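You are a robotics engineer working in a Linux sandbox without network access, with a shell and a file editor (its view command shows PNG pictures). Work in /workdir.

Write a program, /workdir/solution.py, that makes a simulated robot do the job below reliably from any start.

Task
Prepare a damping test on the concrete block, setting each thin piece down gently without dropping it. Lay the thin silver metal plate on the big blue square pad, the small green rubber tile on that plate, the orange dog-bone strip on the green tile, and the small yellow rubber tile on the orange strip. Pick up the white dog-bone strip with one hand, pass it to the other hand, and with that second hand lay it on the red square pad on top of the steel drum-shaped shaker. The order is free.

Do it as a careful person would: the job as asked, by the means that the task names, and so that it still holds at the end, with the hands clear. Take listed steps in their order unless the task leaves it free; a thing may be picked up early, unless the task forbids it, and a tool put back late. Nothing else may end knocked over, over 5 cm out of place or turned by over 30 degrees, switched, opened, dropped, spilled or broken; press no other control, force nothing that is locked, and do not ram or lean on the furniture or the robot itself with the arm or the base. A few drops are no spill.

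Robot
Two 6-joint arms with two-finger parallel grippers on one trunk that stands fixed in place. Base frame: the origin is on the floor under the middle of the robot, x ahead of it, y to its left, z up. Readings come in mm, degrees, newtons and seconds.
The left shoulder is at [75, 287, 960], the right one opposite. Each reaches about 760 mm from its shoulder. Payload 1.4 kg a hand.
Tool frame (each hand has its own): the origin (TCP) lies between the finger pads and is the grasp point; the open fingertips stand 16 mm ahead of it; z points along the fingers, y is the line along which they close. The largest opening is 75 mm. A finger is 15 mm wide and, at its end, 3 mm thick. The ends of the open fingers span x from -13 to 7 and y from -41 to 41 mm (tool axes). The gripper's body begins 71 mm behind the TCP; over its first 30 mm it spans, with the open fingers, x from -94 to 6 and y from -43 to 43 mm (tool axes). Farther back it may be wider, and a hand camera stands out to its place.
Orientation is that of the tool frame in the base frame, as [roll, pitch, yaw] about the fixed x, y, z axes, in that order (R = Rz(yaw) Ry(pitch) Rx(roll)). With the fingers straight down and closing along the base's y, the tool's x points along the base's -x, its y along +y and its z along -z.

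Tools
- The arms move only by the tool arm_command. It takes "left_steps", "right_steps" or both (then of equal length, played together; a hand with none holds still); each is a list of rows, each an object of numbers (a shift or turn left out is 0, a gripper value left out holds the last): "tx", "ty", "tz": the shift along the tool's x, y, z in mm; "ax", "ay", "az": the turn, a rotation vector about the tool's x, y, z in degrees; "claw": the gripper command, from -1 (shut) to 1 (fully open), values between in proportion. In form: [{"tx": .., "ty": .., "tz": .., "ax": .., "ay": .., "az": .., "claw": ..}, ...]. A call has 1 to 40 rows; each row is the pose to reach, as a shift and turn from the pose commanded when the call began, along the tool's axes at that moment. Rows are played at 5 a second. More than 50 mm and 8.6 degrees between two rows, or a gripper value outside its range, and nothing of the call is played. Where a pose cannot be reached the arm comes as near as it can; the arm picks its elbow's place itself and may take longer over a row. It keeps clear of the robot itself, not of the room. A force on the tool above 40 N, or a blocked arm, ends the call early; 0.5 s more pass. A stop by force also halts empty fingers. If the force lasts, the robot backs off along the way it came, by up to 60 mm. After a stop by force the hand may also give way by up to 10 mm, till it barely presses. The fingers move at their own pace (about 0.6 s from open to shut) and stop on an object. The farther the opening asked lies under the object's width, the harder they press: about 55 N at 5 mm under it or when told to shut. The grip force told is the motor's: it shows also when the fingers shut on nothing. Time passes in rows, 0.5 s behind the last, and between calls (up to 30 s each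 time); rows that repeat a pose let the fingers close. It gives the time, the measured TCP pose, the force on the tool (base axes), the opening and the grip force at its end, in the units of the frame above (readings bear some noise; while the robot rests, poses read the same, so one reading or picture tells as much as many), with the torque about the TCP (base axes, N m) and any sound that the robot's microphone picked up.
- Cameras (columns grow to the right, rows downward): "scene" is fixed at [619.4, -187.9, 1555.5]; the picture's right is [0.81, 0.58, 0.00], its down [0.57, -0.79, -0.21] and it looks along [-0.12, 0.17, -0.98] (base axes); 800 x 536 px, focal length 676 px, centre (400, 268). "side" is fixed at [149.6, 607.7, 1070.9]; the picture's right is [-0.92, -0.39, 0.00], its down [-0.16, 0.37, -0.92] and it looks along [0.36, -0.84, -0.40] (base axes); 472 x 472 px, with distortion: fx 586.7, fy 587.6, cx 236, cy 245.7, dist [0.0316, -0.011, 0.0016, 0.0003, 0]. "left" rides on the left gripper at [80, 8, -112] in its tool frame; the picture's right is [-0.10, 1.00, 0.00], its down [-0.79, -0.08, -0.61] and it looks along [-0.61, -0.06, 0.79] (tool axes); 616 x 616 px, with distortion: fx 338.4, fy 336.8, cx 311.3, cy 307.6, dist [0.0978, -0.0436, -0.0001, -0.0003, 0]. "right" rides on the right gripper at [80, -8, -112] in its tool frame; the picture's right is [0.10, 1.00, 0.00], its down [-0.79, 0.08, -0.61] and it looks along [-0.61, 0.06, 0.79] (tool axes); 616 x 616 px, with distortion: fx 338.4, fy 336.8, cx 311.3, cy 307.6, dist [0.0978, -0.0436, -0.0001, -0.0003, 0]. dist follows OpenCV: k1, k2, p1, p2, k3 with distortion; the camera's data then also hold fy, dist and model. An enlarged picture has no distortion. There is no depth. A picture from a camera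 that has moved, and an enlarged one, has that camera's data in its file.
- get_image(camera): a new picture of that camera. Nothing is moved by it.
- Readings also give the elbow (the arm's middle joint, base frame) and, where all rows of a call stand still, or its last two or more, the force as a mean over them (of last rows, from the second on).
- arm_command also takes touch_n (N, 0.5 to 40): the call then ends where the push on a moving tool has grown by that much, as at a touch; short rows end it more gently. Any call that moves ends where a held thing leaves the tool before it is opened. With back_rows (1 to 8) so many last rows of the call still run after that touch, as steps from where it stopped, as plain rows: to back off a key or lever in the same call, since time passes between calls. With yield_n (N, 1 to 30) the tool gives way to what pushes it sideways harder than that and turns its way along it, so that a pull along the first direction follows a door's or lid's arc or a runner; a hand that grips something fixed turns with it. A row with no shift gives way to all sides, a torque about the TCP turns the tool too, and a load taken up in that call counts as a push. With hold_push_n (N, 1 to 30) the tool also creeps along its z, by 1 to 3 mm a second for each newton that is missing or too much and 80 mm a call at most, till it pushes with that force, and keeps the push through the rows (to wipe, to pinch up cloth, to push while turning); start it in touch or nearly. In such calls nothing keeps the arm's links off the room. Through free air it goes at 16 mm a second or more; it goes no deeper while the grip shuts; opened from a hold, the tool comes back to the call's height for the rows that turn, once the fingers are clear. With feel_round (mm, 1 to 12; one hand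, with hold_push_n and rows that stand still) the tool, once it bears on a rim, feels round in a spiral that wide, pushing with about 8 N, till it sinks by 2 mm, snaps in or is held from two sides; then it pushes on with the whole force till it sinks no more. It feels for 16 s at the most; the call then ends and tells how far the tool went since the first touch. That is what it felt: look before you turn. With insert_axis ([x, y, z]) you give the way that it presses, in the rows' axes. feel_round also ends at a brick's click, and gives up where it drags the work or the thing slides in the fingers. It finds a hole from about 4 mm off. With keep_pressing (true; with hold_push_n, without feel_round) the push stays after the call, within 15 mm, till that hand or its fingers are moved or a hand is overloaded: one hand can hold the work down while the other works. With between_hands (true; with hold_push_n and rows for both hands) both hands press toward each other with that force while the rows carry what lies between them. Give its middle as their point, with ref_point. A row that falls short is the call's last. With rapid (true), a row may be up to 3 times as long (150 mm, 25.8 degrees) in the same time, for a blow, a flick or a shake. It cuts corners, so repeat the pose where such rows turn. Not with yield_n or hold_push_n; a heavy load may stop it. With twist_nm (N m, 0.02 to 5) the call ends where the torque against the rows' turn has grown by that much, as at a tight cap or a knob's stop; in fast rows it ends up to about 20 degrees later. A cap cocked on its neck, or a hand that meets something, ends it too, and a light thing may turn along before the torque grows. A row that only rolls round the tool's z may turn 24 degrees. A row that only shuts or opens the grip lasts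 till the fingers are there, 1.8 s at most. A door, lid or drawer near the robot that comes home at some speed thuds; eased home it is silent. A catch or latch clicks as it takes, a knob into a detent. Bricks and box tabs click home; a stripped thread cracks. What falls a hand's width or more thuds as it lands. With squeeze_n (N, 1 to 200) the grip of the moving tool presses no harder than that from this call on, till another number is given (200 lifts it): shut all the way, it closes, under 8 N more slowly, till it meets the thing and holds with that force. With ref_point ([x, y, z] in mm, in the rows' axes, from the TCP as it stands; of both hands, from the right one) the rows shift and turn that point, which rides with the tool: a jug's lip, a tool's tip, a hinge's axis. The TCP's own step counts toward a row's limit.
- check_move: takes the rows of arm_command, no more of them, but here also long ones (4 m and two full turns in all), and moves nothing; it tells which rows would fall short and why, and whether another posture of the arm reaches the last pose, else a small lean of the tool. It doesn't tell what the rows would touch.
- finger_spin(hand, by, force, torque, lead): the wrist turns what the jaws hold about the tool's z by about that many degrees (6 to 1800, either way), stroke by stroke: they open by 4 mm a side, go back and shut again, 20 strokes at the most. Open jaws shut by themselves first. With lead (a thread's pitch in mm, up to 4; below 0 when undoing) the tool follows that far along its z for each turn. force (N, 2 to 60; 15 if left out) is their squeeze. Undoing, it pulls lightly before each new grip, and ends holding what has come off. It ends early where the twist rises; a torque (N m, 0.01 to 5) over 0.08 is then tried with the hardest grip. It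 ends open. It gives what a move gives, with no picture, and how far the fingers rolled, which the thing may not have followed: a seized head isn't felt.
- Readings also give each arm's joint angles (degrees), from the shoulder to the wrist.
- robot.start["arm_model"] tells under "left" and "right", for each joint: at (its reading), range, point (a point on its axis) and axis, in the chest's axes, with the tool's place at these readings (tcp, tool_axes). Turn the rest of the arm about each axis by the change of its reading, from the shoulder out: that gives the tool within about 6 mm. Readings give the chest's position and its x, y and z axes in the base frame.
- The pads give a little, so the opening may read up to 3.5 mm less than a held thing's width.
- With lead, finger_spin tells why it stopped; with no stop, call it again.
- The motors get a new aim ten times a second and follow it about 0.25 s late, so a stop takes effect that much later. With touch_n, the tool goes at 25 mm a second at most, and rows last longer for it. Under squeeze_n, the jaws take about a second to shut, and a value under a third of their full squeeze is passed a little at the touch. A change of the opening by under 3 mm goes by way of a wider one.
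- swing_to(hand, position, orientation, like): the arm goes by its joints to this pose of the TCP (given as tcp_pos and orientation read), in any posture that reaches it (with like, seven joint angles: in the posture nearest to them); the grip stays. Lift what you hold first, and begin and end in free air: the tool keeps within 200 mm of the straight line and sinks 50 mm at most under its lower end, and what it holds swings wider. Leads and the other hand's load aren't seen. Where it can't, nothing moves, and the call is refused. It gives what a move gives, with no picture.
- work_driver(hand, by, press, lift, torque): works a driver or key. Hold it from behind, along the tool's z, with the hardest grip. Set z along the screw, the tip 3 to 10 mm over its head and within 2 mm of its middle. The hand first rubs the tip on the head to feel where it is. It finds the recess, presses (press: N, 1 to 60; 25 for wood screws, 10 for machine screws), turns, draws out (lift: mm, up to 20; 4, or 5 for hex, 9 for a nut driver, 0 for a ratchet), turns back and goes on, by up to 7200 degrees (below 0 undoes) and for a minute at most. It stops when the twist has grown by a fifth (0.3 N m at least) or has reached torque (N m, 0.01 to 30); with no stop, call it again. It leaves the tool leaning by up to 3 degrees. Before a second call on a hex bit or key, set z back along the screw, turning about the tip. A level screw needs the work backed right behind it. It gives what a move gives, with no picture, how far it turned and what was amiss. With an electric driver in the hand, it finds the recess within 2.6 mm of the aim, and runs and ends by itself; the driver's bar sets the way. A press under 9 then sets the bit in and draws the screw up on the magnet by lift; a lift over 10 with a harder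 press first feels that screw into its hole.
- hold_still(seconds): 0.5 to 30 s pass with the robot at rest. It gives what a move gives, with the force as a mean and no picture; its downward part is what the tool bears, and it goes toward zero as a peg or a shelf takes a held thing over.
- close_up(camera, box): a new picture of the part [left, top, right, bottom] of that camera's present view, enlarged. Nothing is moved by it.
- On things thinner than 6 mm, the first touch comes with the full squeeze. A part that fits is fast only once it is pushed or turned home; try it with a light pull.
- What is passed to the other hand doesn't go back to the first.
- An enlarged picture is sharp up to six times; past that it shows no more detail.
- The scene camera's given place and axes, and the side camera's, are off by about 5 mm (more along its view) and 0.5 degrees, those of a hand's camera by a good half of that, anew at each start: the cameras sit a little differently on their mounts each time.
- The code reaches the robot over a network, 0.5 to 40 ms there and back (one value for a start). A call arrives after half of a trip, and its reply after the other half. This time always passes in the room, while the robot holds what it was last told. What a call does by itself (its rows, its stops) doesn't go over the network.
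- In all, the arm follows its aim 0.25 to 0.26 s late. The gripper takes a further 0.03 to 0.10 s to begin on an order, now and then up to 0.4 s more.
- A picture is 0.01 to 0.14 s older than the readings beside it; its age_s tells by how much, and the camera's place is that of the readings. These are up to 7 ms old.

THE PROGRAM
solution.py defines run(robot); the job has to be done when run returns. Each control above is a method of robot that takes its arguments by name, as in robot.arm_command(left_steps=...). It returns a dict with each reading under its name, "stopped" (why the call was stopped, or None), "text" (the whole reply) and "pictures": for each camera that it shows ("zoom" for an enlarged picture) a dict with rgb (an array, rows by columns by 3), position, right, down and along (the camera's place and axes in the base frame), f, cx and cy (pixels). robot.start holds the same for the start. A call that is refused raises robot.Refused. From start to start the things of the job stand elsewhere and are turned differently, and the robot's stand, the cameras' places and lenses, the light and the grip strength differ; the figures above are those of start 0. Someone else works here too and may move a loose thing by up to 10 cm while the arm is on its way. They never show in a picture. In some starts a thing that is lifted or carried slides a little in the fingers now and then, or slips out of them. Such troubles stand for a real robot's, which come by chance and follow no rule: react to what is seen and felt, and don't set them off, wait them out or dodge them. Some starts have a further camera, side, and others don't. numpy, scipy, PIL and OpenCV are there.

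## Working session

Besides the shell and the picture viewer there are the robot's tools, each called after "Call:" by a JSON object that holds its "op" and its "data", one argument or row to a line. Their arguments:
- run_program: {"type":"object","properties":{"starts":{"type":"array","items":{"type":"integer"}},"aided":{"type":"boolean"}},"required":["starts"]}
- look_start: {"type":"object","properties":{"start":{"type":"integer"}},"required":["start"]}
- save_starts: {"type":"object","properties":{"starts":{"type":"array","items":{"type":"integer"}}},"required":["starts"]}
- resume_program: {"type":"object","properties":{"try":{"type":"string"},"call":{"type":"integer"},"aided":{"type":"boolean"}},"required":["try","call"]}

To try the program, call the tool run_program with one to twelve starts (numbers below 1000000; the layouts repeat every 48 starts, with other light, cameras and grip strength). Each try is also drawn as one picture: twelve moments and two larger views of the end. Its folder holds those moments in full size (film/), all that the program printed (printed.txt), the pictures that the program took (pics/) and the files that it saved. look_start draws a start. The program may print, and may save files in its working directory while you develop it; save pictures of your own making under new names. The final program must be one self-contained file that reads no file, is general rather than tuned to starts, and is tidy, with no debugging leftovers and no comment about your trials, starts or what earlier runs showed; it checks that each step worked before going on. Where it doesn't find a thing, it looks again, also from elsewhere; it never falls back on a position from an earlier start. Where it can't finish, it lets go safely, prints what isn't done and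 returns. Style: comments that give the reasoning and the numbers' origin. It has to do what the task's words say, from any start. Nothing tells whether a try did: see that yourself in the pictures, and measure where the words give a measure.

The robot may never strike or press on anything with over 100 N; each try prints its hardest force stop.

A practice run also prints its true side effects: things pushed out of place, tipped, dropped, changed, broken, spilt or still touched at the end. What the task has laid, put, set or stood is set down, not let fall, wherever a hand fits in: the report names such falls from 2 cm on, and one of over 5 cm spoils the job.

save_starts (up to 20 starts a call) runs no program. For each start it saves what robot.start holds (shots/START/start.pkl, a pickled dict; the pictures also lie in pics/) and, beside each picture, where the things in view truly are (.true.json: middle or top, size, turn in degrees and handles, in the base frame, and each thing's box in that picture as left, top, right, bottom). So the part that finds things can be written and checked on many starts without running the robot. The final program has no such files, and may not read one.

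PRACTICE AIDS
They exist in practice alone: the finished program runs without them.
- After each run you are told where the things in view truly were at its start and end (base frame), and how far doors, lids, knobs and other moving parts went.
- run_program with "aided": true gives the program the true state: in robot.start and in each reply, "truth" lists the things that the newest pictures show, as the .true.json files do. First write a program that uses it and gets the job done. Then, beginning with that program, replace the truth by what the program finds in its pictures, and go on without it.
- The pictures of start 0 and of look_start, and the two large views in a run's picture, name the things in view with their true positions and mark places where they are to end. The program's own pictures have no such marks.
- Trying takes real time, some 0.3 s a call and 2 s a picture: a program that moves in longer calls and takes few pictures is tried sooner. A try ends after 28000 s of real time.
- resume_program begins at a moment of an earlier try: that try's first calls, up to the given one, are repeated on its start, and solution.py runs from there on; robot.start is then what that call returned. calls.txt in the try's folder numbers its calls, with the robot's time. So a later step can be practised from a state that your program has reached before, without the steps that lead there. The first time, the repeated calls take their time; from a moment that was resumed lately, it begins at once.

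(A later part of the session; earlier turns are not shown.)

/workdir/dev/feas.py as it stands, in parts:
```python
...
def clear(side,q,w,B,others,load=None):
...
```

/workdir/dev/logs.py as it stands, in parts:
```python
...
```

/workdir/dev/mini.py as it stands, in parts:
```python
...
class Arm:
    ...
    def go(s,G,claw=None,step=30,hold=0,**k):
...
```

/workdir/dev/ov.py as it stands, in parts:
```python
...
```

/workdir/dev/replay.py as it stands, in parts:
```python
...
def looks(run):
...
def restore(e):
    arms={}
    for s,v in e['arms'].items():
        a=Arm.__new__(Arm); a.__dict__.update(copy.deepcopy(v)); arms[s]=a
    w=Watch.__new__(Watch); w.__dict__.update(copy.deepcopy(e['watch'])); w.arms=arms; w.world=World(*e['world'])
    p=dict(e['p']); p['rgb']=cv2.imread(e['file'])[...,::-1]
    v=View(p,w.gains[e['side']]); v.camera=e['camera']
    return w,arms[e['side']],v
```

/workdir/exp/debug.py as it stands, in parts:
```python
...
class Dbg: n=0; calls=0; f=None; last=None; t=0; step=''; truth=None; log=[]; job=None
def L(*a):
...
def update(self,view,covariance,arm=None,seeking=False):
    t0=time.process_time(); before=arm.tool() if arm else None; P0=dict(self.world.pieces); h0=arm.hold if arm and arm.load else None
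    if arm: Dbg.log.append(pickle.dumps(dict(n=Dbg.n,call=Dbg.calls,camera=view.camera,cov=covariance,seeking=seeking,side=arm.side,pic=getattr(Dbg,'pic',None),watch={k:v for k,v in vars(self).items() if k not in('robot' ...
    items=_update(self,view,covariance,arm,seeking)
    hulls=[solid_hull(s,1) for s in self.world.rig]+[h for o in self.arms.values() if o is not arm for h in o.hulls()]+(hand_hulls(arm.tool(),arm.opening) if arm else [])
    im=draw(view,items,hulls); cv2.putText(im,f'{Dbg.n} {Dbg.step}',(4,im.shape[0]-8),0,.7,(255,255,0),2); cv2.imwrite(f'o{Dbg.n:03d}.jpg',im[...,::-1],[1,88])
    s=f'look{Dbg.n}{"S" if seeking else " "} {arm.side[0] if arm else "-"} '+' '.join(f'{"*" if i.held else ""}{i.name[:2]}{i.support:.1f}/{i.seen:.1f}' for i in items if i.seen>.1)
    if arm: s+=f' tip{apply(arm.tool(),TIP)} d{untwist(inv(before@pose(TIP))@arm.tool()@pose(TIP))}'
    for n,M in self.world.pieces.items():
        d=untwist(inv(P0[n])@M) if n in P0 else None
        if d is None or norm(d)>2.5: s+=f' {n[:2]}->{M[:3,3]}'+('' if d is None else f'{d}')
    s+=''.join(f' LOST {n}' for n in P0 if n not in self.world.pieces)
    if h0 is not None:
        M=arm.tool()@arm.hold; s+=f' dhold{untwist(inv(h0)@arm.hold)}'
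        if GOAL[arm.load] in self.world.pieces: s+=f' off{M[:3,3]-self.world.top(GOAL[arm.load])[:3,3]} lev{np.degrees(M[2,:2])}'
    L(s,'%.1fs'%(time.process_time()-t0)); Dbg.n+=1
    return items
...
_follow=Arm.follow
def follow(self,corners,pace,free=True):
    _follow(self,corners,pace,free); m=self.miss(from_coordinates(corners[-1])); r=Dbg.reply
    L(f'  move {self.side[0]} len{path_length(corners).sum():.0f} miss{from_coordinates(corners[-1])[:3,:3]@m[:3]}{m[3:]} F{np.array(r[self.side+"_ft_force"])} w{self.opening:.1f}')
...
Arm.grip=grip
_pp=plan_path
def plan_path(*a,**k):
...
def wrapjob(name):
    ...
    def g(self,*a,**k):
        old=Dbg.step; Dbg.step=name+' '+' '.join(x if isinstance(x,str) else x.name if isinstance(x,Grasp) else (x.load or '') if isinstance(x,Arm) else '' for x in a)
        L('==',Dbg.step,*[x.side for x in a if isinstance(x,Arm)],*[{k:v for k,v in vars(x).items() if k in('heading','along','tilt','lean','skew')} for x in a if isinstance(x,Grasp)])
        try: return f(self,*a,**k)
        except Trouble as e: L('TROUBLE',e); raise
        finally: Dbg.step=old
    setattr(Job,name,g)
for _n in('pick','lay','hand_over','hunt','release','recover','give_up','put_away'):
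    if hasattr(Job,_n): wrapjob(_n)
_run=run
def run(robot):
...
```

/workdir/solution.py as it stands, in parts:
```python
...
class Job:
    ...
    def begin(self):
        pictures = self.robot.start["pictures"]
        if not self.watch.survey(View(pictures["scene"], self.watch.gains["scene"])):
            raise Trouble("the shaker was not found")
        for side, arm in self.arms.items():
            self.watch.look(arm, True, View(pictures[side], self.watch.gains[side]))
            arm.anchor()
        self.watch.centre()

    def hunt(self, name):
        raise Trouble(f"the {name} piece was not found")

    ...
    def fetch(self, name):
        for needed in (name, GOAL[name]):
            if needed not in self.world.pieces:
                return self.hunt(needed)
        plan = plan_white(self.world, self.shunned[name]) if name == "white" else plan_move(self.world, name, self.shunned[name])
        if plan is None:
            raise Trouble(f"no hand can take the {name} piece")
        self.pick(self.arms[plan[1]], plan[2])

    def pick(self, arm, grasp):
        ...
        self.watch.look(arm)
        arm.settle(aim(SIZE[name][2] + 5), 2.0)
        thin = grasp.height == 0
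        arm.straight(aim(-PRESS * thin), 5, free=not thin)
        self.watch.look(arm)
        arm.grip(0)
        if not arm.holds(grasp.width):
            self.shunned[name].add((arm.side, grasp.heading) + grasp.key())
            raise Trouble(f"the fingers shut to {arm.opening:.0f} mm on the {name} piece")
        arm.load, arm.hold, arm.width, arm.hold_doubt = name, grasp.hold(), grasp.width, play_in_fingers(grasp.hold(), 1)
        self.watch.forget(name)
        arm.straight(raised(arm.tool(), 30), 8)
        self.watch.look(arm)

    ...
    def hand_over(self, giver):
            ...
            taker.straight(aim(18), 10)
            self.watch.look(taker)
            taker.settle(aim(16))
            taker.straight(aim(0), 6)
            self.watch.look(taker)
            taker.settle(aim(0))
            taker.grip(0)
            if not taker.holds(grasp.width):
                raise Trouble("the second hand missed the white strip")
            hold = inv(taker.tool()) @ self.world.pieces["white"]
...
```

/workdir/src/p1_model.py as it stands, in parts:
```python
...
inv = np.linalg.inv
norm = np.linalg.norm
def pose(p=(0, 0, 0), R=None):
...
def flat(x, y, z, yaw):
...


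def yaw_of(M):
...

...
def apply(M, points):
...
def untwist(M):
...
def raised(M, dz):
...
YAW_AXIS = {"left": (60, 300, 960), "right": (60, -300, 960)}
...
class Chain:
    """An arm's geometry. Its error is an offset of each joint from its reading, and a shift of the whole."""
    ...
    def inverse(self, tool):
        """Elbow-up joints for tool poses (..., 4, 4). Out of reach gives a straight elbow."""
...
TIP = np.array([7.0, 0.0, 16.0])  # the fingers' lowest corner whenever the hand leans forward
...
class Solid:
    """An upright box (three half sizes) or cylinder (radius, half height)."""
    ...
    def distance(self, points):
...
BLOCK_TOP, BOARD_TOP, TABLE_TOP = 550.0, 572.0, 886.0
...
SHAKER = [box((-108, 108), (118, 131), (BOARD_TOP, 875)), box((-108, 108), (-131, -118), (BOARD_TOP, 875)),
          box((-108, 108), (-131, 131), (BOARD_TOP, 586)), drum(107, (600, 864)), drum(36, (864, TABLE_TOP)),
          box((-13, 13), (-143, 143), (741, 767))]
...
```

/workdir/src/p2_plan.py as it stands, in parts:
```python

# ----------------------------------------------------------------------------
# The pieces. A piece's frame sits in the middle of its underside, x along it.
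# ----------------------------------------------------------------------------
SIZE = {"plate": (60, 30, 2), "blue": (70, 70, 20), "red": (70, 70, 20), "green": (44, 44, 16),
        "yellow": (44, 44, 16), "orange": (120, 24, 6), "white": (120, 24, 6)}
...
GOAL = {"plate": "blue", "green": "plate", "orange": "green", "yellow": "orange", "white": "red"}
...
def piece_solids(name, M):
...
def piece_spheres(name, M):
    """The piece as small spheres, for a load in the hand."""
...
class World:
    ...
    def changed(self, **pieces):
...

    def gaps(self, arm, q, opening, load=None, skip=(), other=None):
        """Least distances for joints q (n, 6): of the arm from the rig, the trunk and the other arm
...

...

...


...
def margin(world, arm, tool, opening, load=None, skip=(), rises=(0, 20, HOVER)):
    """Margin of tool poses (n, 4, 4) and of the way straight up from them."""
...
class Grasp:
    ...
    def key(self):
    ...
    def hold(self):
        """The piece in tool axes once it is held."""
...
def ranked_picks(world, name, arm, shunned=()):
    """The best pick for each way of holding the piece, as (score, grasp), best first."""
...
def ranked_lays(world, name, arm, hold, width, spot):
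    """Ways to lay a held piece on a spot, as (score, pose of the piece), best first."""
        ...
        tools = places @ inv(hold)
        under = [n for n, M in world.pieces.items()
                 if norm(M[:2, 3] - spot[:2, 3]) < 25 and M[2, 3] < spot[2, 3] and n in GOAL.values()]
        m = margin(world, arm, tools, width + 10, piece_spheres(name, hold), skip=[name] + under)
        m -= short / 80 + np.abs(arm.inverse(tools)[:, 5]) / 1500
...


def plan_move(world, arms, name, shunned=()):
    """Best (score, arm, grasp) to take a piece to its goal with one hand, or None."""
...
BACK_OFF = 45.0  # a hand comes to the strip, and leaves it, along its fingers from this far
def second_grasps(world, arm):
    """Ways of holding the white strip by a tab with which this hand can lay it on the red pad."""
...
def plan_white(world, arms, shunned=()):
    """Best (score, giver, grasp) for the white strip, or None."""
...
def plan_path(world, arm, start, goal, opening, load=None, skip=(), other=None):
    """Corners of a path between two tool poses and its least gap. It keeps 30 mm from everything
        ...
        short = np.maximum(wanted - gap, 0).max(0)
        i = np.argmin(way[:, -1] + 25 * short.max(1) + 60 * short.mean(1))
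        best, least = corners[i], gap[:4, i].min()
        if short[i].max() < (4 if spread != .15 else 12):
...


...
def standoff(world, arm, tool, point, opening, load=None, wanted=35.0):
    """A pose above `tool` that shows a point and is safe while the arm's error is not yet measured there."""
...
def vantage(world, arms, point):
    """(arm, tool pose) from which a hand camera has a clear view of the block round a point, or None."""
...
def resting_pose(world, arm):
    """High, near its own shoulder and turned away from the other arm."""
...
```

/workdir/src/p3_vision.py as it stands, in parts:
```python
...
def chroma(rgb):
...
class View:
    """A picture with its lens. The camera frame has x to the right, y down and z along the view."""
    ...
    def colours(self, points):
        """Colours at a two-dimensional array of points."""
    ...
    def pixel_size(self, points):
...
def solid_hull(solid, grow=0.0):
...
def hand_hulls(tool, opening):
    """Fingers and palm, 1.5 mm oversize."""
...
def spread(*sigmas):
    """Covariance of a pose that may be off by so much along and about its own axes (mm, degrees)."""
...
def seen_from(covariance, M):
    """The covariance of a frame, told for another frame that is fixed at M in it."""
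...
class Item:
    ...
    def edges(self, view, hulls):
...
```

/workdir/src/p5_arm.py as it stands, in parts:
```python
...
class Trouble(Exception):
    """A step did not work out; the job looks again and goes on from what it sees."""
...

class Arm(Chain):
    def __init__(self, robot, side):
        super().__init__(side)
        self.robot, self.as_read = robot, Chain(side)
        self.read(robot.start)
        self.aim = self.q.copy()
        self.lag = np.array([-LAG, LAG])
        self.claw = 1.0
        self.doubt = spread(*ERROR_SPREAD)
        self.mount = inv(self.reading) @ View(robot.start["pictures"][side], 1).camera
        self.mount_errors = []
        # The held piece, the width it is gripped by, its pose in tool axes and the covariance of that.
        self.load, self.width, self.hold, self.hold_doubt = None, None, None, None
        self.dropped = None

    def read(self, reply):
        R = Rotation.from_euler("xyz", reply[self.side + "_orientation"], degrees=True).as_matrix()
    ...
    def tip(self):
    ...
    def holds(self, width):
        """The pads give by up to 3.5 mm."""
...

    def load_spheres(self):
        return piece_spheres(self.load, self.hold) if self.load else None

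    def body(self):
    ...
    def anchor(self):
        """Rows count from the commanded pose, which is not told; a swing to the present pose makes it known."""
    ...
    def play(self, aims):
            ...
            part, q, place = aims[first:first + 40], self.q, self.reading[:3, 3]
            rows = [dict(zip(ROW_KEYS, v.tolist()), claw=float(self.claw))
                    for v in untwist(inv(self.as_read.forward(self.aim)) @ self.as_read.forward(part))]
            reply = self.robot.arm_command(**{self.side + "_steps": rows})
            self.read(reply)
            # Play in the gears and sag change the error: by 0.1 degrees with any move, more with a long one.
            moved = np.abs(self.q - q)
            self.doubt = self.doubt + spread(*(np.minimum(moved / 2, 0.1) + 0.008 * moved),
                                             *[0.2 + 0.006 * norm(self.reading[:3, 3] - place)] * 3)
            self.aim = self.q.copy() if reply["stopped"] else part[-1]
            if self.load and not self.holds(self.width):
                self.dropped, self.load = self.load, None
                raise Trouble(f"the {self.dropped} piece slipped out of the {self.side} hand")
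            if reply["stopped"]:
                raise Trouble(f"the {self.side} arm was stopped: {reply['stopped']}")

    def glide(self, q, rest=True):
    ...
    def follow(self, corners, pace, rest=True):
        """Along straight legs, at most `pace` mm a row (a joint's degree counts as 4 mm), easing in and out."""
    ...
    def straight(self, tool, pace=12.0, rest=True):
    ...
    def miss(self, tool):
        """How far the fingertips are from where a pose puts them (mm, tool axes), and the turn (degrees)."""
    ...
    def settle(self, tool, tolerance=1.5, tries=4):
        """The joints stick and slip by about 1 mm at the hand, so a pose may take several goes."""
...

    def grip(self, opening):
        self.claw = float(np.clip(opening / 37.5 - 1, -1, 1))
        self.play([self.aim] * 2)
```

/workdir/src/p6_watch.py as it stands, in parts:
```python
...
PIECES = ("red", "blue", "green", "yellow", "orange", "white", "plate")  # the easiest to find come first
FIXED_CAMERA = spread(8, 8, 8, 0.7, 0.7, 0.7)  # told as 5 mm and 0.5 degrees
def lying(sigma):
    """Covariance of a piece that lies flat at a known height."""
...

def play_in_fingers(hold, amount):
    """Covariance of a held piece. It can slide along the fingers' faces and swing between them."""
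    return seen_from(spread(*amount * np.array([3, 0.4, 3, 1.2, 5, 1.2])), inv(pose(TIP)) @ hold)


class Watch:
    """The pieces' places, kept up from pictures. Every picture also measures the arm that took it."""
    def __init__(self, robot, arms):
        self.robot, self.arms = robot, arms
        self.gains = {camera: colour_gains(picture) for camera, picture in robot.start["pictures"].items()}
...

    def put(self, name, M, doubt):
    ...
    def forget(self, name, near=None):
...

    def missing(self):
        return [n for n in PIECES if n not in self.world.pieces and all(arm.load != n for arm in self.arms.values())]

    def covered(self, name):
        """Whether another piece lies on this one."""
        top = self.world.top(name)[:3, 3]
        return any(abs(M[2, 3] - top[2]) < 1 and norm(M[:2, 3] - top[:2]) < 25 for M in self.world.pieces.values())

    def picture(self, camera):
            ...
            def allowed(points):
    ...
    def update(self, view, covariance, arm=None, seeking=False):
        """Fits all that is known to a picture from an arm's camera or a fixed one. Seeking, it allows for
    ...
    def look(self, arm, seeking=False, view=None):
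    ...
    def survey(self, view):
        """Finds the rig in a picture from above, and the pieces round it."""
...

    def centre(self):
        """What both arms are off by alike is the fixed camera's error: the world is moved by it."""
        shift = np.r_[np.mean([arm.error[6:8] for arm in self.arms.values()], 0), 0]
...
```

View /workdir/start0/pics/000_scene.png

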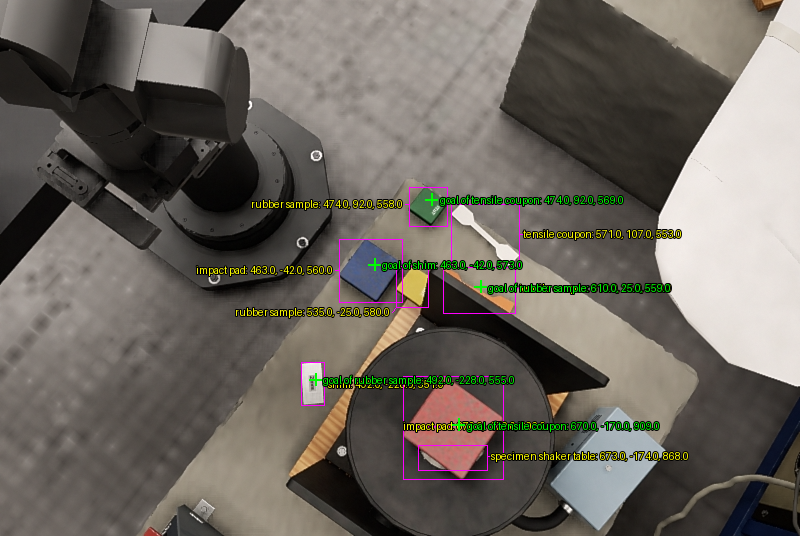

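```bash
cd /workdir; python3 - <<'EOF'
import re
p='src/p5_arm.py'; s=open(p).read()
s=s.replace('''        self.robot, self.as_read = robot, Chain(side)
''','''        self.robot, self.as_read, self.partner = robot, Chain(side), None
''')
s=s.replace('''        self.dropped = None

    def read''','''        self.dropped = None  # a piece that has slipped out, and where
        self.adrift = True   # whether the commanded pose is unknown, as after a stop

    def read''')
s=s.replace('''        self.aim = self.q
        try:
            self.read(self.robot.swing_to(hand=self.side, position=self.reading[:3, 3].tolist(), orientation=angles.tolist()))
        except''','''        self.aim = self.q
        try:
            reply = self.robot.swing_to(hand=self.side, position=self.reading[:3, 3].tolist(), orientation=angles.tolist())
            self.read(reply)
            self.adrift = bool(reply["stopped"])
        except''')
s=s.replace('''            self.read(reply)
            # Play''','''            self.read(reply)
            self.partner.read(reply)
            # Play''')
s=s.replace('''            self.aim = self.q.copy() if reply["stopped"] else part[-1]
            if self.load and not self.holds(self.width):
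                self.dropped, self.load = self.load, None
                raise Trouble(f"the {self.dropped} piece slipped out of the {self.side} hand")
''','''            self.aim = self.q.copy() if reply["stopped"] else part[-1]
            self.adrift |= bool(reply["stopped"])
            for arm in (self, self.partner):
                if arm.load and not arm.holds(arm.width):
                    arm.dropped, arm.load = (arm.load, apply(arm.tool(), arm.hold[:3, 3])), None
                    raise Trouble(f"the {arm.dropped[0]} piece slipped out of the {arm.side} hand")
''')
s=s.replace('''    def grip(self, opening):
        self.claw = float(np.clip(opening / 37.5 - 1, -1, 1))
''','''    def grip(self, opening):
        self.gape = min(opening, 75)
''')
s=s.replace("self.claw = 1.0","self.gape = 75.0  # the opening that is asked for")
s=s.replace("claw=float(self.claw))","claw=float(self.gape / 37.5 - 1))")
s=s.replace('''    def load_spheres(self):''','''    def take(self, name, width, hold, play):
        self.load, self.width, self.hold, self.hold_doubt = name, width, hold, play_in_fingers(hold, play)

    def load_spheres(self):''')
s=s.replace('''class Arm(Chain):''','''def play_in_fingers(hold, amount):
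    """Covariance of a held piece. It can slide along the fingers' faces and swing between them."""
    return seen_from(spread(*amount * np.array([3, 0.4, 3, 1.2, 5, 1.2])), inv(pose(TIP)) @ hold)


class Arm(Chain):''')
open(p,'w').write(s)

p='src/p6_watch.py'; s=open(p).read()
s=s.replace('''def play_in_fingers(hold, amount):
    """Covariance of a held piece. It can slide along the fingers' faces and swing between them."""
    return seen_from(spread(*amount * np.array([3, 0.4, 3, 1.2, 5, 1.2])), inv(pose(TIP)) @ hold)


''','')
s=s.replace('self.arms.values()','self.arms')
s=s[:s.index('\n    def centre(self):')]
s=s.replace('''    def missing(self):
        return [n for n in PIECES if n not in self.world.pieces and all(arm.load != n for arm in self.arms)]

    def covered(self, name):
        """Whether another piece lies on this one."""
        top = self.world.top(name)[:3, 3]
        return any(abs(M[2, 3] - top[2]) < 1 and norm(M[:2, 3] - top[:2]) < 25 for M in self.world.pieces.values())
''','''    def carried(self, name):
        return any(arm.load == name for arm in self.arms)

    def missing(self):
        return [n for n in PIECES if n not in self.world.pieces and not self.carried(n)]
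''')
s=s.replace('''item.support < 0.65 and not self.covered(item.name) \\
                        and self.sight''','''item.support < 0.65 and not self.world.upon(item.name) \\
                        and not self.carried(item.name) and self.sight''')
open(p,'w').write(s)

p='src/p2_plan.py'; s=open(p).read()
s=s.replace('''    def gaps(self, arm, q''','''    def upon(self, name):
        """The pieces that lie on this one."""
        solid = piece_solids(name, self.pieces[name])[0]
        return [n for n, M in self.pieces.items() if abs(M[2, 3] - solid.top) < 1 and solid.distance(M[:3, 3]) < 12]

    def gaps(self, arm, q''')
s=s.replace('''        under = [n for n, M in world.pieces.items()
                 if norm(M[:2, 3] - spot[:2, 3]) < 25 and M[2, 3] < spot[2, 3] and n in GOAL.values()]
''','''        under = [n for n, M in world.pieces.items() if norm(M[:2, 3] - spot[:2, 3]) < 25 and M[2, 3] < spot[2, 3]]
''')
s=s.replace('''# ----------------------------------------------------------------------------
# The handover
''','''def free_lay(world, arm, name, hold, width):
    """Pose in which a held piece can be put down on a free part of the block, or None."""
    x, y = (a.ravel() for a in np.meshgrid(np.arange(-210, 150, 20.0), np.arange(-260, 261, 20.0)))
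    points = apply(world.bench, np.c_[x, y, np.full(len(x), BLOCK_TOP)])
    things = world.rig + [world.board] + [s for n, M in world.pieces.items() for s in piece_solids(n, M)]
    free = np.min([s.distance(points) for s in things], 0)
    free = np.minimum(free, 15 - Solid(world.block.place, world.block.half + (0, 0, 99)).distance(points))
    far = norm(points[:, :2] - YAW_AXIS[arm.side][:2], axis=1)
    best = 0, None
    for i in np.argsort(far - 4 * np.minimum(free, 75))[:25]:
        for score, M in ranked_lays(world, name, arm, hold, width, pose(points[i])):
            spheres = piece_spheres(name, M)[:, :3]
            if score > best[0] and min(s.distance(spheres).min() for s in things) > 15:
                best = score, M
        if best[0] > 0.7:
            break
    return best[1]


# ----------------------------------------------------------------------------
# The handover
''')
s=s.replace('''        i = np.argmin(way[:, -1] + 25 * short.max(1) + 60 * short.mean(1))
''','''        # A load is kept over the block, where it comes to no harm should it slip.
        astray = (load is not None) * world.block.distance(c[..., :3] * (1, 1, 0) + (0, 0, 100)).clip(0).mean(1)
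        i = np.argmin(way[:, -1] + 25 * short.max(1) + 60 * short.mean(1) + 6 * astray)
''')
open(p,'w').write(s)
EOF
cat > src/p7_job.py <<'EOF'


# ----------------------------------------------------------------------------
# The job
# ----------------------------------------------------------------------------
STACK = ("plate", "green", "orange", "yellow")
# How far from the middle of its goal a piece may lie (mm) and still be well borne up.
LEEWAY = {"white": 28, "plate": 12, "green": 8, "orange": 10, "yellow": 12}
PATIENCE = 16  # steps spent on a piece before it is given up; it needs two or three
# Where to look for a lost piece (bench frame): all round the board, the robot's side first.
HAUNTS = ((-190, 90), (-190, -90), (-60, 225), (-110, -225), (70, 225), (40, -215))


class Job:
    def __init__(self, robot):
        self.robot = robot
        self.arms = [Arm(robot, side) for side in ("left", "right")]
        self.arms[0].partner, self.arms[1].partner = self.arms[::-1]
        self.watch = Watch(robot, self.arms)
        self.shunned = {name: set() for name in GOAL}  # grasps that have failed
        self.spent = dict.fromkeys(GOAL, 0)
        self.hunts = dict.fromkeys(PIECES, 0)
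        self.second_hand = None  # the arm that the white strip has been passed to
        self.at_work = set()  # the arms whose fingers are close to something

    @property
    def world(self):
        return self.watch.world

    def placed(self, name):
        pieces, goal = self.world.pieces, GOAL[name]
        if name not in pieces or goal not in pieces or goal in GOAL and not self.placed(goal):
            return False
        offset = pieces[name][:3, 3] - self.world.top(goal)[:3, 3]
        return abs(offset[2]) < 1 and norm(offset[:2]) < LEEWAY[name] and (name != "white" or bool(self.second_hand))

    def seen(self, name):
        """The pose of a piece that the newest picture has shown."""
        if name not in self.watch.confirmed:
            raise Trouble(f"the {name} piece is not to be seen in its place")
        return self.world.pieces[name]

    def moved(self, name, before):
        if name not in self.world.pieces:
            return True
        change = untwist(inv(before) @ self.world.pieces[name])
        return norm(change[:3]) > 10 or abs(change[5]) > 8

    # Getting about

    def travel(self, arm, tool, pace=38.0):
        corners, gap = plan_path(self.world, arm, arm.tool(), tool, max(arm.opening, arm.gape), arm.load_spheres(),
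                                 other=arm.partner.body())
        if gap < -8:
            raise Trouble(f"the {arm.side} arm has no free way")
        arm.follow(corners, pace * (0.7 if arm.load else 1))
        self.at_work.discard(arm)

    def park(self, arm):
        tool = resting_pose(self.world, arm)
        if not arm.load and norm(arm.miss(tool)[:3]) > 100:
            self.travel(arm, tool)

    # Finding things

    def begin(self):
        """Finds the rig from above, or failing that from a hand, and measures both arms against it."""
        start = {camera: View(self.robot.start["pictures"][camera], gains) for camera, gains in self.watch.gains.items()}
        for arm in self.arms:
            arm.anchor()
        found = self.watch.survey(start["scene"])
        for camera in ("scene", "left", "right"):
            found = found or self.watch.survey(self.watch.picture(camera))
        if not found:
            raise Trouble("the shaker was not found")
        for arm in self.arms:
            self.watch.look(arm, True, start[arm.side])

    def overview(self):
        for arm in self.arms:
            self.park(arm)
        for camera in ("scene", "side"):
            if camera == "scene" or camera in self.watch.gains and self.watch.missing():
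                self.watch.update(self.watch.picture(camera), FIXED_CAMERA, seeking=True)

    def hunt(self, name):
        """Looks for a piece where it was last, then with the fixed cameras, then all round the shaker."""
        self.hunts[name] += 1
        last = self.watch.last_seen.get(name)
        haunts = list(apply(self.world.bench, [(x, y, BLOCK_TOP) for x, y in HAUNTS]))
        if last is not None:
            haunts.sort(key=lambda point: norm(point[:2] - last[:2]))
        for count, point in enumerate([last, None] + haunts):
            if name in self.world.pieces:
                return
            if count == 1:
                self.overview()
            elif point is not None:
                found = vantage(self.world, [arm for arm in self.arms if not arm.load], self.world.ground(point))
                if found:
                    self.park(found[0].partner)
                    self.travel(*found)
                    self.watch.look(found[0], seeking=True)
            if count == 2:
                self.watch.last_seen.pop(name, None)
        if name not in self.world.pieces:
            raise Trouble(f"the {name} piece was not found")

    # Picking up

    def fetch(self, name):
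        for lost in self.watch.missing():
            # A piece that is not needed yet could still be in the way.
            if lost in (name, GOAL[name]) or not self.hunts[lost]:
                return self.hunt(lost)
        above = [n for n in self.world.upon(name) + self.world.upon(GOAL[name]) if n != name and n in GOAL]
        if above:
            return self.clear_away(above[0])
        shunned = self.shunned[name]
        if name != "white":
            plan = plan_move(self.world, self.arms, name, shunned)
        else:
            # Once passed, the strip stays with the second hand if that can take it up and lay it.
            plan = self.second_hand and plan_move(self.world, [self.second_hand], name, shunned)
            if not plan:
                self.second_hand, plan = None, plan_white(self.world, self.arms, shunned)
        if not plan:
            shunned.clear()
            raise Trouble(f"no hand can take the {name} piece")
        self.pick(*plan[1:])

    def clear_away(self, name):
        while self.world.upon(name):
            name = self.world.upon(name)[0]
        picks = [(s, arm, g) for arm in self.arms for s, g in ranked_picks(self.world, name, arm)[:1]]
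        if not picks:
            raise Trouble(f"the {name} piece is in the way and out of reach")
        _, arm, grasp = max(picks, key=lambda e: e[0])
        self.pick(arm, grasp)
        if arm.load:
            self.put_away(arm)

    def pick(self, arm, grasp):
        """Takes a piece, or returns empty-handed if the plan no longer suits what is seen from near by."""
        name, planned = grasp.name, self.world.pieces[grasp.name]

        def aim(height):
            return raised(self.seen(name) @ grasp.tool(), height)

        def room():
            return margin(self.world, arm, (self.world.pieces[name] @ grasp.tool())[None], grasp.opening, skip=(name,))[0]

        expected = room()
        self.park(arm.partner)
        arm.gape = grasp.opening
        self.travel(arm, standoff(self.world, arm, planned @ grasp.tool(), planned[:3, 3], grasp.opening))
        self.watch.look(arm, seeking=True)
        if self.moved(name, planned) or room() < min(expected - 0.25, 0.5):
            return
        self.shunned[name].add((arm.side, grasp.heading) + grasp.key())  # until it has worked
        if norm(arm.miss(aim(30))[:3]) > 50:
            self.travel(arm, aim(40), 25)
            self.watch.look(arm, seeking=True)
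        self.at_work.add(arm)
        arm.straight(aim(SIZE[name][2] + 7), 14)
        self.watch.look(arm)
        arm.settle(aim(SIZE[name][2] + 6), 2.0)
        if grasp.height:
            arm.straight(aim(0), 5)
        else:
            arm.touch_down(aim(0))
        self.watch.look(arm)
        self.seen(name)
        arm.grip(0)
        if not arm.holds(grasp.width):
            raise Trouble(f"the fingers shut to {arm.opening:.0f} mm on the {name} piece")
        self.shunned[name].discard((arm.side, grasp.heading) + grasp.key())
        arm.take(name, grasp.width, grasp.hold(), 1)
        self.watch.forget(name)
        arm.straight(raised(arm.tool(), 30), 8)
        self.at_work.discard(arm)
        self.watch.look(arm)

    # Laying down

    def choose_lay(self, arm):
        """The held piece's pose on its goal, or None."""
        name = arm.load
        lays = ranked_lays(self.world, name, arm, arm.hold, arm.width, self.world.top(GOAL[name]))
        if lays and name == "orange" and "yellow" in self.world.pieces:
            # The strip overhangs the stack, and must leave room to take the yellow tile and to lay it.
            def outlook(lay):
                plan = plan_move(self.world.changed(orange=lay[1]), self.arms, "yellow")
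                return min(lay[0], 0.7) + min(plan[0], 0.6) if plan else -9
            lays = [max([lay for lay in lays if lay[0] > lays[0][0] - 0.4][:9], key=outlook)]
        return lays[0][1] if lays else None

    def lay(self, arm):
        goal = GOAL[arm.load]
        if goal not in self.world.pieces:
            return self.hunt(goal)
        planned, place = self.world.pieces[goal], self.choose_lay(arm)
        if place is None:
            return self.put_away(arm)
        on_goal = inv(planned) @ place
        self.approach(arm, place)
        if self.moved(goal, planned):
            return
        self.seen(goal)
        if arm.room(arm.inverse(self.world.pieces[goal] @ on_goal @ inv(arm.hold))) < 3:
            place = self.choose_lay(arm)  # now that the arm's error is known here
            on_goal = on_goal if place is None else inv(self.world.pieces[goal]) @ place
        self.set_down(arm, lambda: self.world.pieces[goal] @ on_goal, goal)

    def put_away(self, arm):
        """Lays the held piece on a free part of the block, from where it can be taken anew."""
        place = free_lay(self.world, arm, arm.load, arm.hold, arm.width)
        if place is None:
            raise Trouble(f"there is no room to put the {arm.load} piece down")
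        self.approach(arm, place)
        self.set_down(arm, lambda: place)

    def approach(self, arm, place):
        self.park(arm.partner)
        self.travel(arm, standoff(self.world, arm, raised(place @ inv(arm.hold), -10), place[:3, 3], arm.width,
                                  arm.load_spheres(), 28))
        self.watch.look(arm, seeking=True)

    def set_down(self, arm, place, goal=None):
        """Lowers the held piece until it is borne, and lets go. `place` tells where, by the newest pictures."""
        name = arm.load

        def aim(height):
            return raised(place() @ inv(arm.hold), height)

        def astray():
            """How far the piece is from its place, in units of what is allowed."""
            offset = apply(inv(place()) @ arm.tool(), arm.hold[:3, 3])
            across = offset @ place()[:3, :3].T @ self.world.pieces[goal][:3, 1] if name == "yellow" and goal else 0
            # The yellow tile must balance on the strip's neck, which leaves 4 mm to either side.
            return max(norm(offset[:2]) / 4, abs(across) / 1.5)

        if norm(arm.miss(aim(20))[:3]) > 40:
            self.travel(arm, aim(28), 25)
            self.watch.look(arm, seeking=True)
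        self.at_work.add(arm)
        for attempt in range(5):
            arm.straight(aim(7), 10)
            self.watch.look(arm)
            arm.settle(aim(5), 1.2, 3)
            borne = arm.touch_down(aim(0))
            self.watch.look(arm)
            if borne and astray() < 1 + attempt / 4:
                break
        else:
            raise Trouble(f"the {name} piece did not come to rest in its place")
        lies = arm.tool() @ arm.hold
        arm.load = None
        self.watch.put(name, flat(*lies[:2, 3], place()[2, 3], yaw_of(lies)), lying(3))
        arm.grip(arm.width + 10)
        arm.straight(raised(arm.tool(), 40), 8)
        self.at_work.discard(arm)
        self.watch.look(arm, seeking=True)

    # The handover

    def hand_over(self, giver):
        taker = giver.partner
        plan = plan_handover(self.world, giver, taker, giver.hold, giver.width, second_grasps(self.world, taker))
        if plan is None:
            return self.put_away(giver)
        _, place, grasp = plan

        def aim(back):
            # The tips go 3 mm past the strip's underside, as the tab will overhang the pad.
            return self.world.pieces["white"] @ grasp.tool() @ pose((0, 0, 3 - back))

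        self.park(taker)
        self.travel(giver, place @ inv(giver.hold))
        self.watch.look(giver, seeking=True)
        try:
            self.watch.put("white", giver.tool() @ giver.hold, spread(4, 4, 4, 2, 2, 3))
            taker.gape = 44
            # From a little higher the camera sees more of the strip's face.
            self.travel(taker, raised(aim(BACK_OFF), 35 * (grasp.tilt < 60)))
            self.watch.look(taker, seeking=True)
            self.seen("white")
            self.at_work.add(taker)
            taker.straight(aim(20), 10)
            self.watch.look(taker)
            taker.settle(aim(18))
            taker.straight(aim(0), 6)
            self.watch.look(taker)
            taker.settle(aim(0))
            taker.grip(0)
            if not taker.holds(grasp.width):
                raise Trouble("the second hand missed the white strip")
            taker.take("white", grasp.width, inv(taker.tool()) @ self.world.pieces["white"], 1.5)
        finally:
            self.watch.forget("white")
        giver.load, self.second_hand, self.at_work = None, taker, {giver}
        giver.grip(giver.width + 16)
        giver.straight(giver.tool() @ pose((0, 0, -BACK_OFF)), 12)
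        self.park(giver)
        self.watch.look(taker, seeking=True)

    # The whole

    def recover(self):
        """After a trouble: frees the fingers, draws the hands back and looks at what has become of things."""
        for arm in self.arms:
            if arm.dropped:
                self.watch.forget(*arm.dropped)
            if arm.dropped or arm.adrift or arm in self.at_work:
                arm.dropped = None
                if not arm.load:
                    arm.grip(max(arm.gape, arm.opening + 12))
                if arm in self.at_work:
                    arm.straight(raised(arm.tool(), 40), 8)
                    self.at_work.discard(arm)
                if arm.adrift:
                    arm.anchor()
                self.watch.look(arm, seeking=True)

    def undone(self):
        return [name for name in ("white",) + STACK if not self.placed(name)]

    def next_piece(self):
        """A held piece; else the white strip, as no stack is in the way yet, unless it keeps failing."""
        held = [arm.load for arm in self.arms if arm.load]
        undone = self.undone()
        ready = held or [n for n in undone if GOAL[n] not in undone]
        return min((n for n in ready if self.spent[n] < PATIENCE), key=lambda n: self.spent[n] // 8, default=None)

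    def step(self, name):
        self.spent[name] += 1
        self.recover()
        holder = next((arm for arm in self.arms if arm.load), None)
        if holder is None:
            self.fetch(name)
        elif name == "white" and holder is not self.second_hand:
            self.hand_over(holder)
        elif GOAL[name] in self.undone():
            self.put_away(holder)
        else:
            self.lay(holder)

    def finish(self):
        """Empties the hands, takes them away and looks at the result."""
        self.recover()
        for arm in self.arms:
            if arm.load:
                self.put_away(arm)
        self.overview()

    def work(self):
        self.begin()
        finishes = 0
        while finishes < 6:
            name = self.next_piece()
            try:
                if name:
                    self.step(name)
                else:
                    finishes += 1
                    self.finish()
                    if not self.next_piece():
                        return
            except (Trouble, self.robot.Refused) as trouble:
                print(f"Setback: {trouble}.")


def run(robot):
    job = Job(robot)
    try:
        job.work()
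    except Trouble as trouble:
        print(f"Nothing is done: {trouble}.")
        return
    for name in job.undone():
        print(f"Not done: the {name} piece does not lie on the {GOAL[name]} one.")
    if not job.undone():
        print("Done: the stack stands on the blue pad and the white strip lies on the red pad.")
EOF
python3 - <<'EOF'
p='/workdir/src/p2_plan.py'; s=open(p).read()
s=s.replace('''    def gaps(self, arm, q''','''    def ground(self, point):
        """Where a thing let go at a point would land, leaving other pieces aside."""
        below = np.r_[point[:2], BLOCK_TOP + 1]
        tops = [s.top for s in [self.board] + self.rig[:len(SHAKER)] if s.top < point[2] + 5
                and s.distance(np.r_[point[:2], s.top - 1]) < 0]
        return np.r_[below[:2], max(tops, default=BLOCK_TOP)]

    def gaps(self, arm, q''',1).replace('''        below = np.r_[point[:2], BLOCK_TOP + 1]
''','').replace('np.r_[below[:2], max','np.r_[point[:2], max')
open(p,'w').write(s)
p='/workdir/exp/debug.py'; s=open(p).read()
s=s.replace("for s,a in self.arms.items()}","for a in self.arms}").replace("arms={s:{k:v for k,v in vars(a).items() if k!='robot'}","arms={a.side:{k:v for k,v in vars(a).items() if k not in('robot','partner')}")
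s=s.replace("self.arms.values()","self.arms")
s=s.replace("def follow(self,corners,pace,free=True):\n    _follow(self,corners,pace,free);","def follow(self,corners,pace,rest=True):\n    _follow(self,corners,pace,rest);")
s=s.replace("_pp=plan_path",'''_td=Arm.touch_down
def touch_down(self,tool,*a):
    c=Dbg.calls; r=_td(self,tool,*a); L(f'  touch {self.side[0]} borne {r} calls{Dbg.calls-c} miss{self.tip()-apply(tool,TIP)} F{np.array(Dbg.reply[self.side+"_ft_force"])}'); return r
Arm.touch_down=touch_down
_pp=plan_path''')
s=s.replace("('pick','lay','hand_over','hunt','release','recover','give_up','put_away')","('pick','lay','hand_over','hunt','put_away','clear_away','finish')")
s=s.replace("*[{k:v for k,v in vars(x).items() if k in('heading','along','tilt','lean','skew')}","*[{k:float(v) for k,v in vars(x).items() if k in('heading','along','tilt','lean','skew')}")
s=s.replace("_run=run",'''_ph=plan_handover
def plan_handover(*a):
    r=_ph(*a)
    if Dbg.step.startswith('hand'): L('  handover',r and (round(r[0],2),r[1][:3,3],round(yaw_of(r[1])),r[2].heading,r[2].along,r[2].tilt))
    return r
_print=print
def print(*a,**k):
    _print(*a,**k)
    if 'file' not in k: L('PRINT',*a)
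_run=run''')
open(p,'w').write(s)
p='/workdir/dev/replay.py'; s=open(p).read()
s=s.replace("w.arms=arms;","w.arms=list(arms.values());")
open(p,'w').write(s)
EOF
cat dev/lib.py; cat dev/t_watch.py; python3 dev/mk.py exp/debug.py; python3 -c "import solution"; cat dev/mini.py | head -60
```

```text
import glob,sys
import os; os.environ["OMP_NUM_THREADS"]=os.environ["OPENBLAS_NUM_THREADS"]="1"
sys.path.insert(0,'/workdir/dev')
for _f in sorted(glob.glob('/workdir/src/p[0-9]_*.py')): exec(compile(open(_f).read(),_f,'exec'))
np.set_printoptions(precision=2,suppress=True,linewidth=200)
exec(open('/workdir/dev/viz.py').read())
from logs import *
import pickle,time
LAY=pickle.load(open('/workdir/dev/layouts.pkl','rb'))
cv2.setNumThreads(1)
from lib import *
import geo
ims=[];tags=[]
for s in map(int,sys.argv[1:]):
    st=geo.load(s); B,P=LAY[s%48]; t0=time.time()
    class R: start=st
    arms={k:Arm(R,k) for k in OTHER}; w=Watch(R,arms)
    upd=w.update
    def u(view,*a,**k):
        it=upd(view,*a,**k); ims.append(draw(view,it)); tags.append(s); return it
    w.update=u
    def rep():
        d=np.median([w.world.pieces[n][:2,3]-P[n][:2,3] for n in w.world.pieces],0)
        o=f'd{d.round(0)} b{(untwist(inv(B)@pose((*-d,0))@w.world.bench)[[0,1,5]]).round(0)}'
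        for n in PIECES:
            if n not in w.world.pieces: o+=f' {n[:2]} --- '; continue
            M=w.world.pieces[n]; e=norm(M[:3,3]-P[n][:3,3]-(*d,0)); ey=wrap(yaw_of(M)-yaw_of(P[n]),symmetry(n))
            o+=f' {n[:2]}{e:4.1f}{"!" if e>8 or abs(ey)>6 else " "}'
        return o
    if not w.survey(View(st['pictures']['scene'],w.gains['scene'])): print(s,'NO BENCH'); continue
    line=f'{s:2d} '+rep(); t1=time.time()
    for k,a in arms.items():
        w.look(a,True,View(st['pictures'][k],w.gains[k])); line+=f' |{k[0]} '+''.join(sorted(n[0] for n in w.confirmed))
    w.centre()
    print(line,'\n   ',rep(),' '.join(str(a.error.round(1)) for a in arms.values()),'%.1f %.1f'%(t1-t0,time.time()-t1),flush=True)
sheet(ims[:12],3,400,tags=tags)
import numpy as np, pickle, time
from scipy.spatial.transform import Rotation as Rot
np.set_printoptions(precision=2,suppress=True,linewidth=200)
def T(R=None,p=(0,0,0)):
    M=np.eye(4)
    if R is not None: M[:3,:3]=R
    M[:3,3]=p; return M
def grip(p,head=0,tilt=0): return T(Rot.from_euler('ZY',[head,180-tilt],degrees=True).as_matrix(),p)
def rd(r,h): return T(Rot.from_euler('xyz',r[h+'_orientation'],degrees=True).as_matrix(),r[h+'_tcp_pos'])
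def err(A,B): return np.r_[B[:3,3]-A[:3,3],Rot.from_matrix(B[:3,:3]@A[:3,:3].T).as_rotvec(degrees=True)]
class Arm:
    def __init__(s,robot,h): s.r=robot;s.h=h;s.cmd=rd(robot.start,h);s.last=robot.start
    def go(s,G,claw=None,step=30,hold=0,**k):
        D=np.linalg.inv(s.cmd)@G; rv=Rot.from_matrix(D[:3,:3]).as_rotvec(degrees=True); t=D[:3,3]
        n=int(max(1,np.ceil(np.linalg.norm(t)/step),np.ceil(np.linalg.norm(rv)/6)))
        rows=[dict(zip('tx ty tz ax ay az'.split(),map(float,np.r_[t,rv]*min(1,i/n)))) for i in range(1,n+1+hold)]
        if claw is not None: rows[0]['claw']=claw
        s.last=s.r.arm_command(**{s.h+'_steps':rows},**k); s.cmd=G.copy()
        print(s.h,'t',s.last['time'],'cmd',G[:3,3],'err',err(G,rd(s.last,s.h)),'F',s.last[s.h+'_ft_force'],s.last.get(s.h+'_mean force'),s.last['stopped'])
        return s.last
```

```bash
cd /workdir; sed -i 's/a.__dict__.update(copy.deepcopy(v)); arms\[s\]=a/a.__dict__.update(copy.deepcopy(v)); a.as_read=Chain(s); arms[s]=a/' dev/replay.py; cat dev/viz.py; python3 dev/ov.py 4 380 1 008_start1:8,9,10,11,40,43,45,46,47,50,52,53
```

```text
def draw(view,items,hulls=(),scale=1,gamma=1):
    im=np.clip(255*(view.rgb/255)**gamma,0,255).astype(np.uint8); im=cv2.resize(im,None,fx=scale,fy=scale,interpolation=cv2.INTER_CUBIC)
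    own=[i.hulls() for i in items]
    for k,it in enumerate(items):
        it=copy.copy(it); P,T,W=it.edges(view,list(hulls)+[h for j,hs in enumerate(own) if j!=k for h in hs])
        if len(P)<1: continue
        t,c=find_edges(view,it.name,P,T,W,max(1,1.5*np.median(view.pixel_size(P))))
        for p,tt,cc,px in zip(P,t,c,view.pixel_size(P)):
            u=(view.pixels(p)+.5)*scale-.5; ok=cc>.3 and abs(tt)<2.2*np.hypot(.5*px,.25)
            cv2.circle(im,tuple((u*16).round().astype(int)),16,(0,255,255) if ok else (255,0,255),-1,cv2.LINE_AA,4)
    return im
```

View /tmp/m.png

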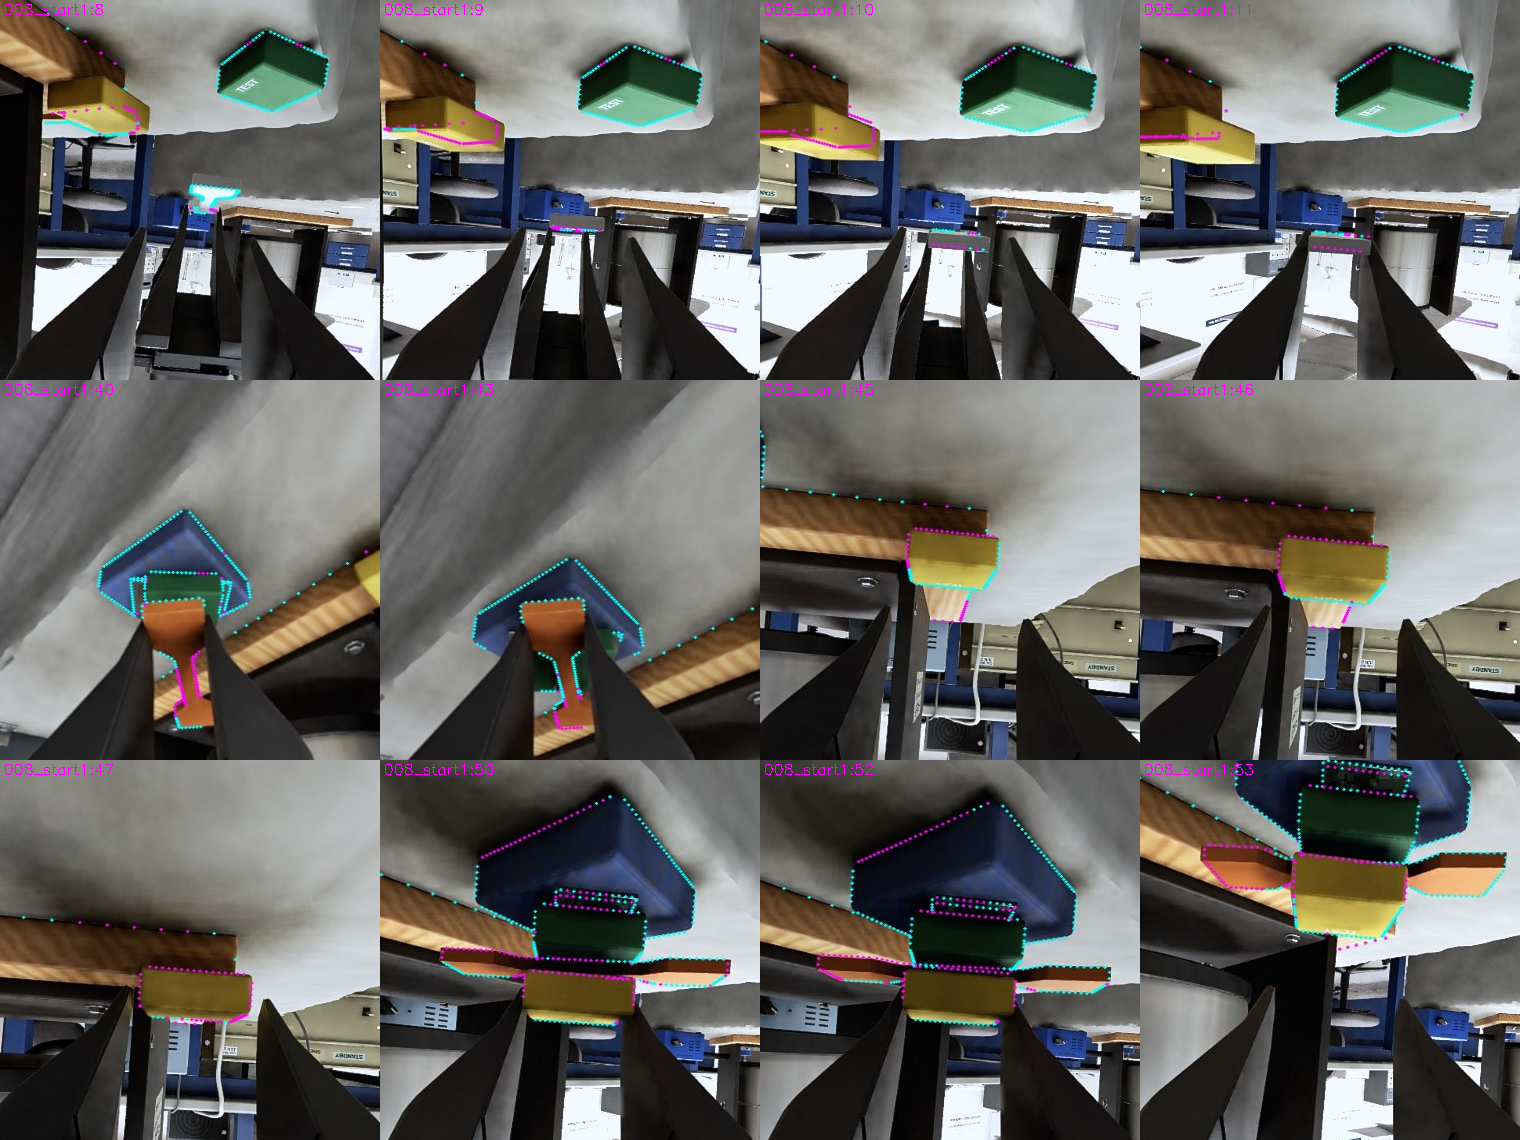

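```bash
cd /workdir/dev; cat > t_col.py <<'EOF'
from replay import *
import matplotlib; matplotlib.use('Agg'); import matplotlib.pyplot as plt
D={n:[] for n in ('yellow','orange','board','green','blue','red')}
for run in sys.argv[1:]:
  for n,e in looks(run).items():
    w,arm,v=restore(e); items=w.update(v,e['cov'],arm,False)
    hulls=[solid_hull(s,1) for s in w.world.rig]+hand_hulls(arm.tool(),arm.opening)
    for it in items:
        if it.name in D and it.seen>.1 and it.support>.3:
            P,T,W=it.edges(v,hulls+[h for j in items if j is not it for h in j.hulls()])
            if len(P)<5: continue
            px=v.pixel_size(P)[:,None]
            D[it.name].append(v.colours((P-W*np.maximum(2.5*px,1.2))[None])[0])
fig,ax=plt.subplots(1,3,figsize=(18,6))
for n,c in zip(D,'yrkgbm'):
    if not D[n]: continue
    a,b,m=chroma(np.vstack(D[n])); h=np.degrees(np.arctan2(b,a))%360; s=np.hypot(a,b)
    if n in('yellow','orange','board'): ax[0].scatter(h,s,2,c,alpha=.4); ax[1].scatter(h,m,2,c,alpha=.4)
    else: ax[2].scatter(h,m,2,c,alpha=.4)
ax[0].set_xlim(20,120); ax[1].set_xlim(20,120); plt.tight_layout(); plt.savefig('/tmp/m.png',dpi=80)
EOF
python3 -c "import matplotlib" && python3 t_col.py 008_start1 008_start3
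```

```text
Traceback (most recent call last):
  File "<string>", line 1, in <module>
    import matplotlib
ModuleNotFoundError: No module named 'matplotlib'
```

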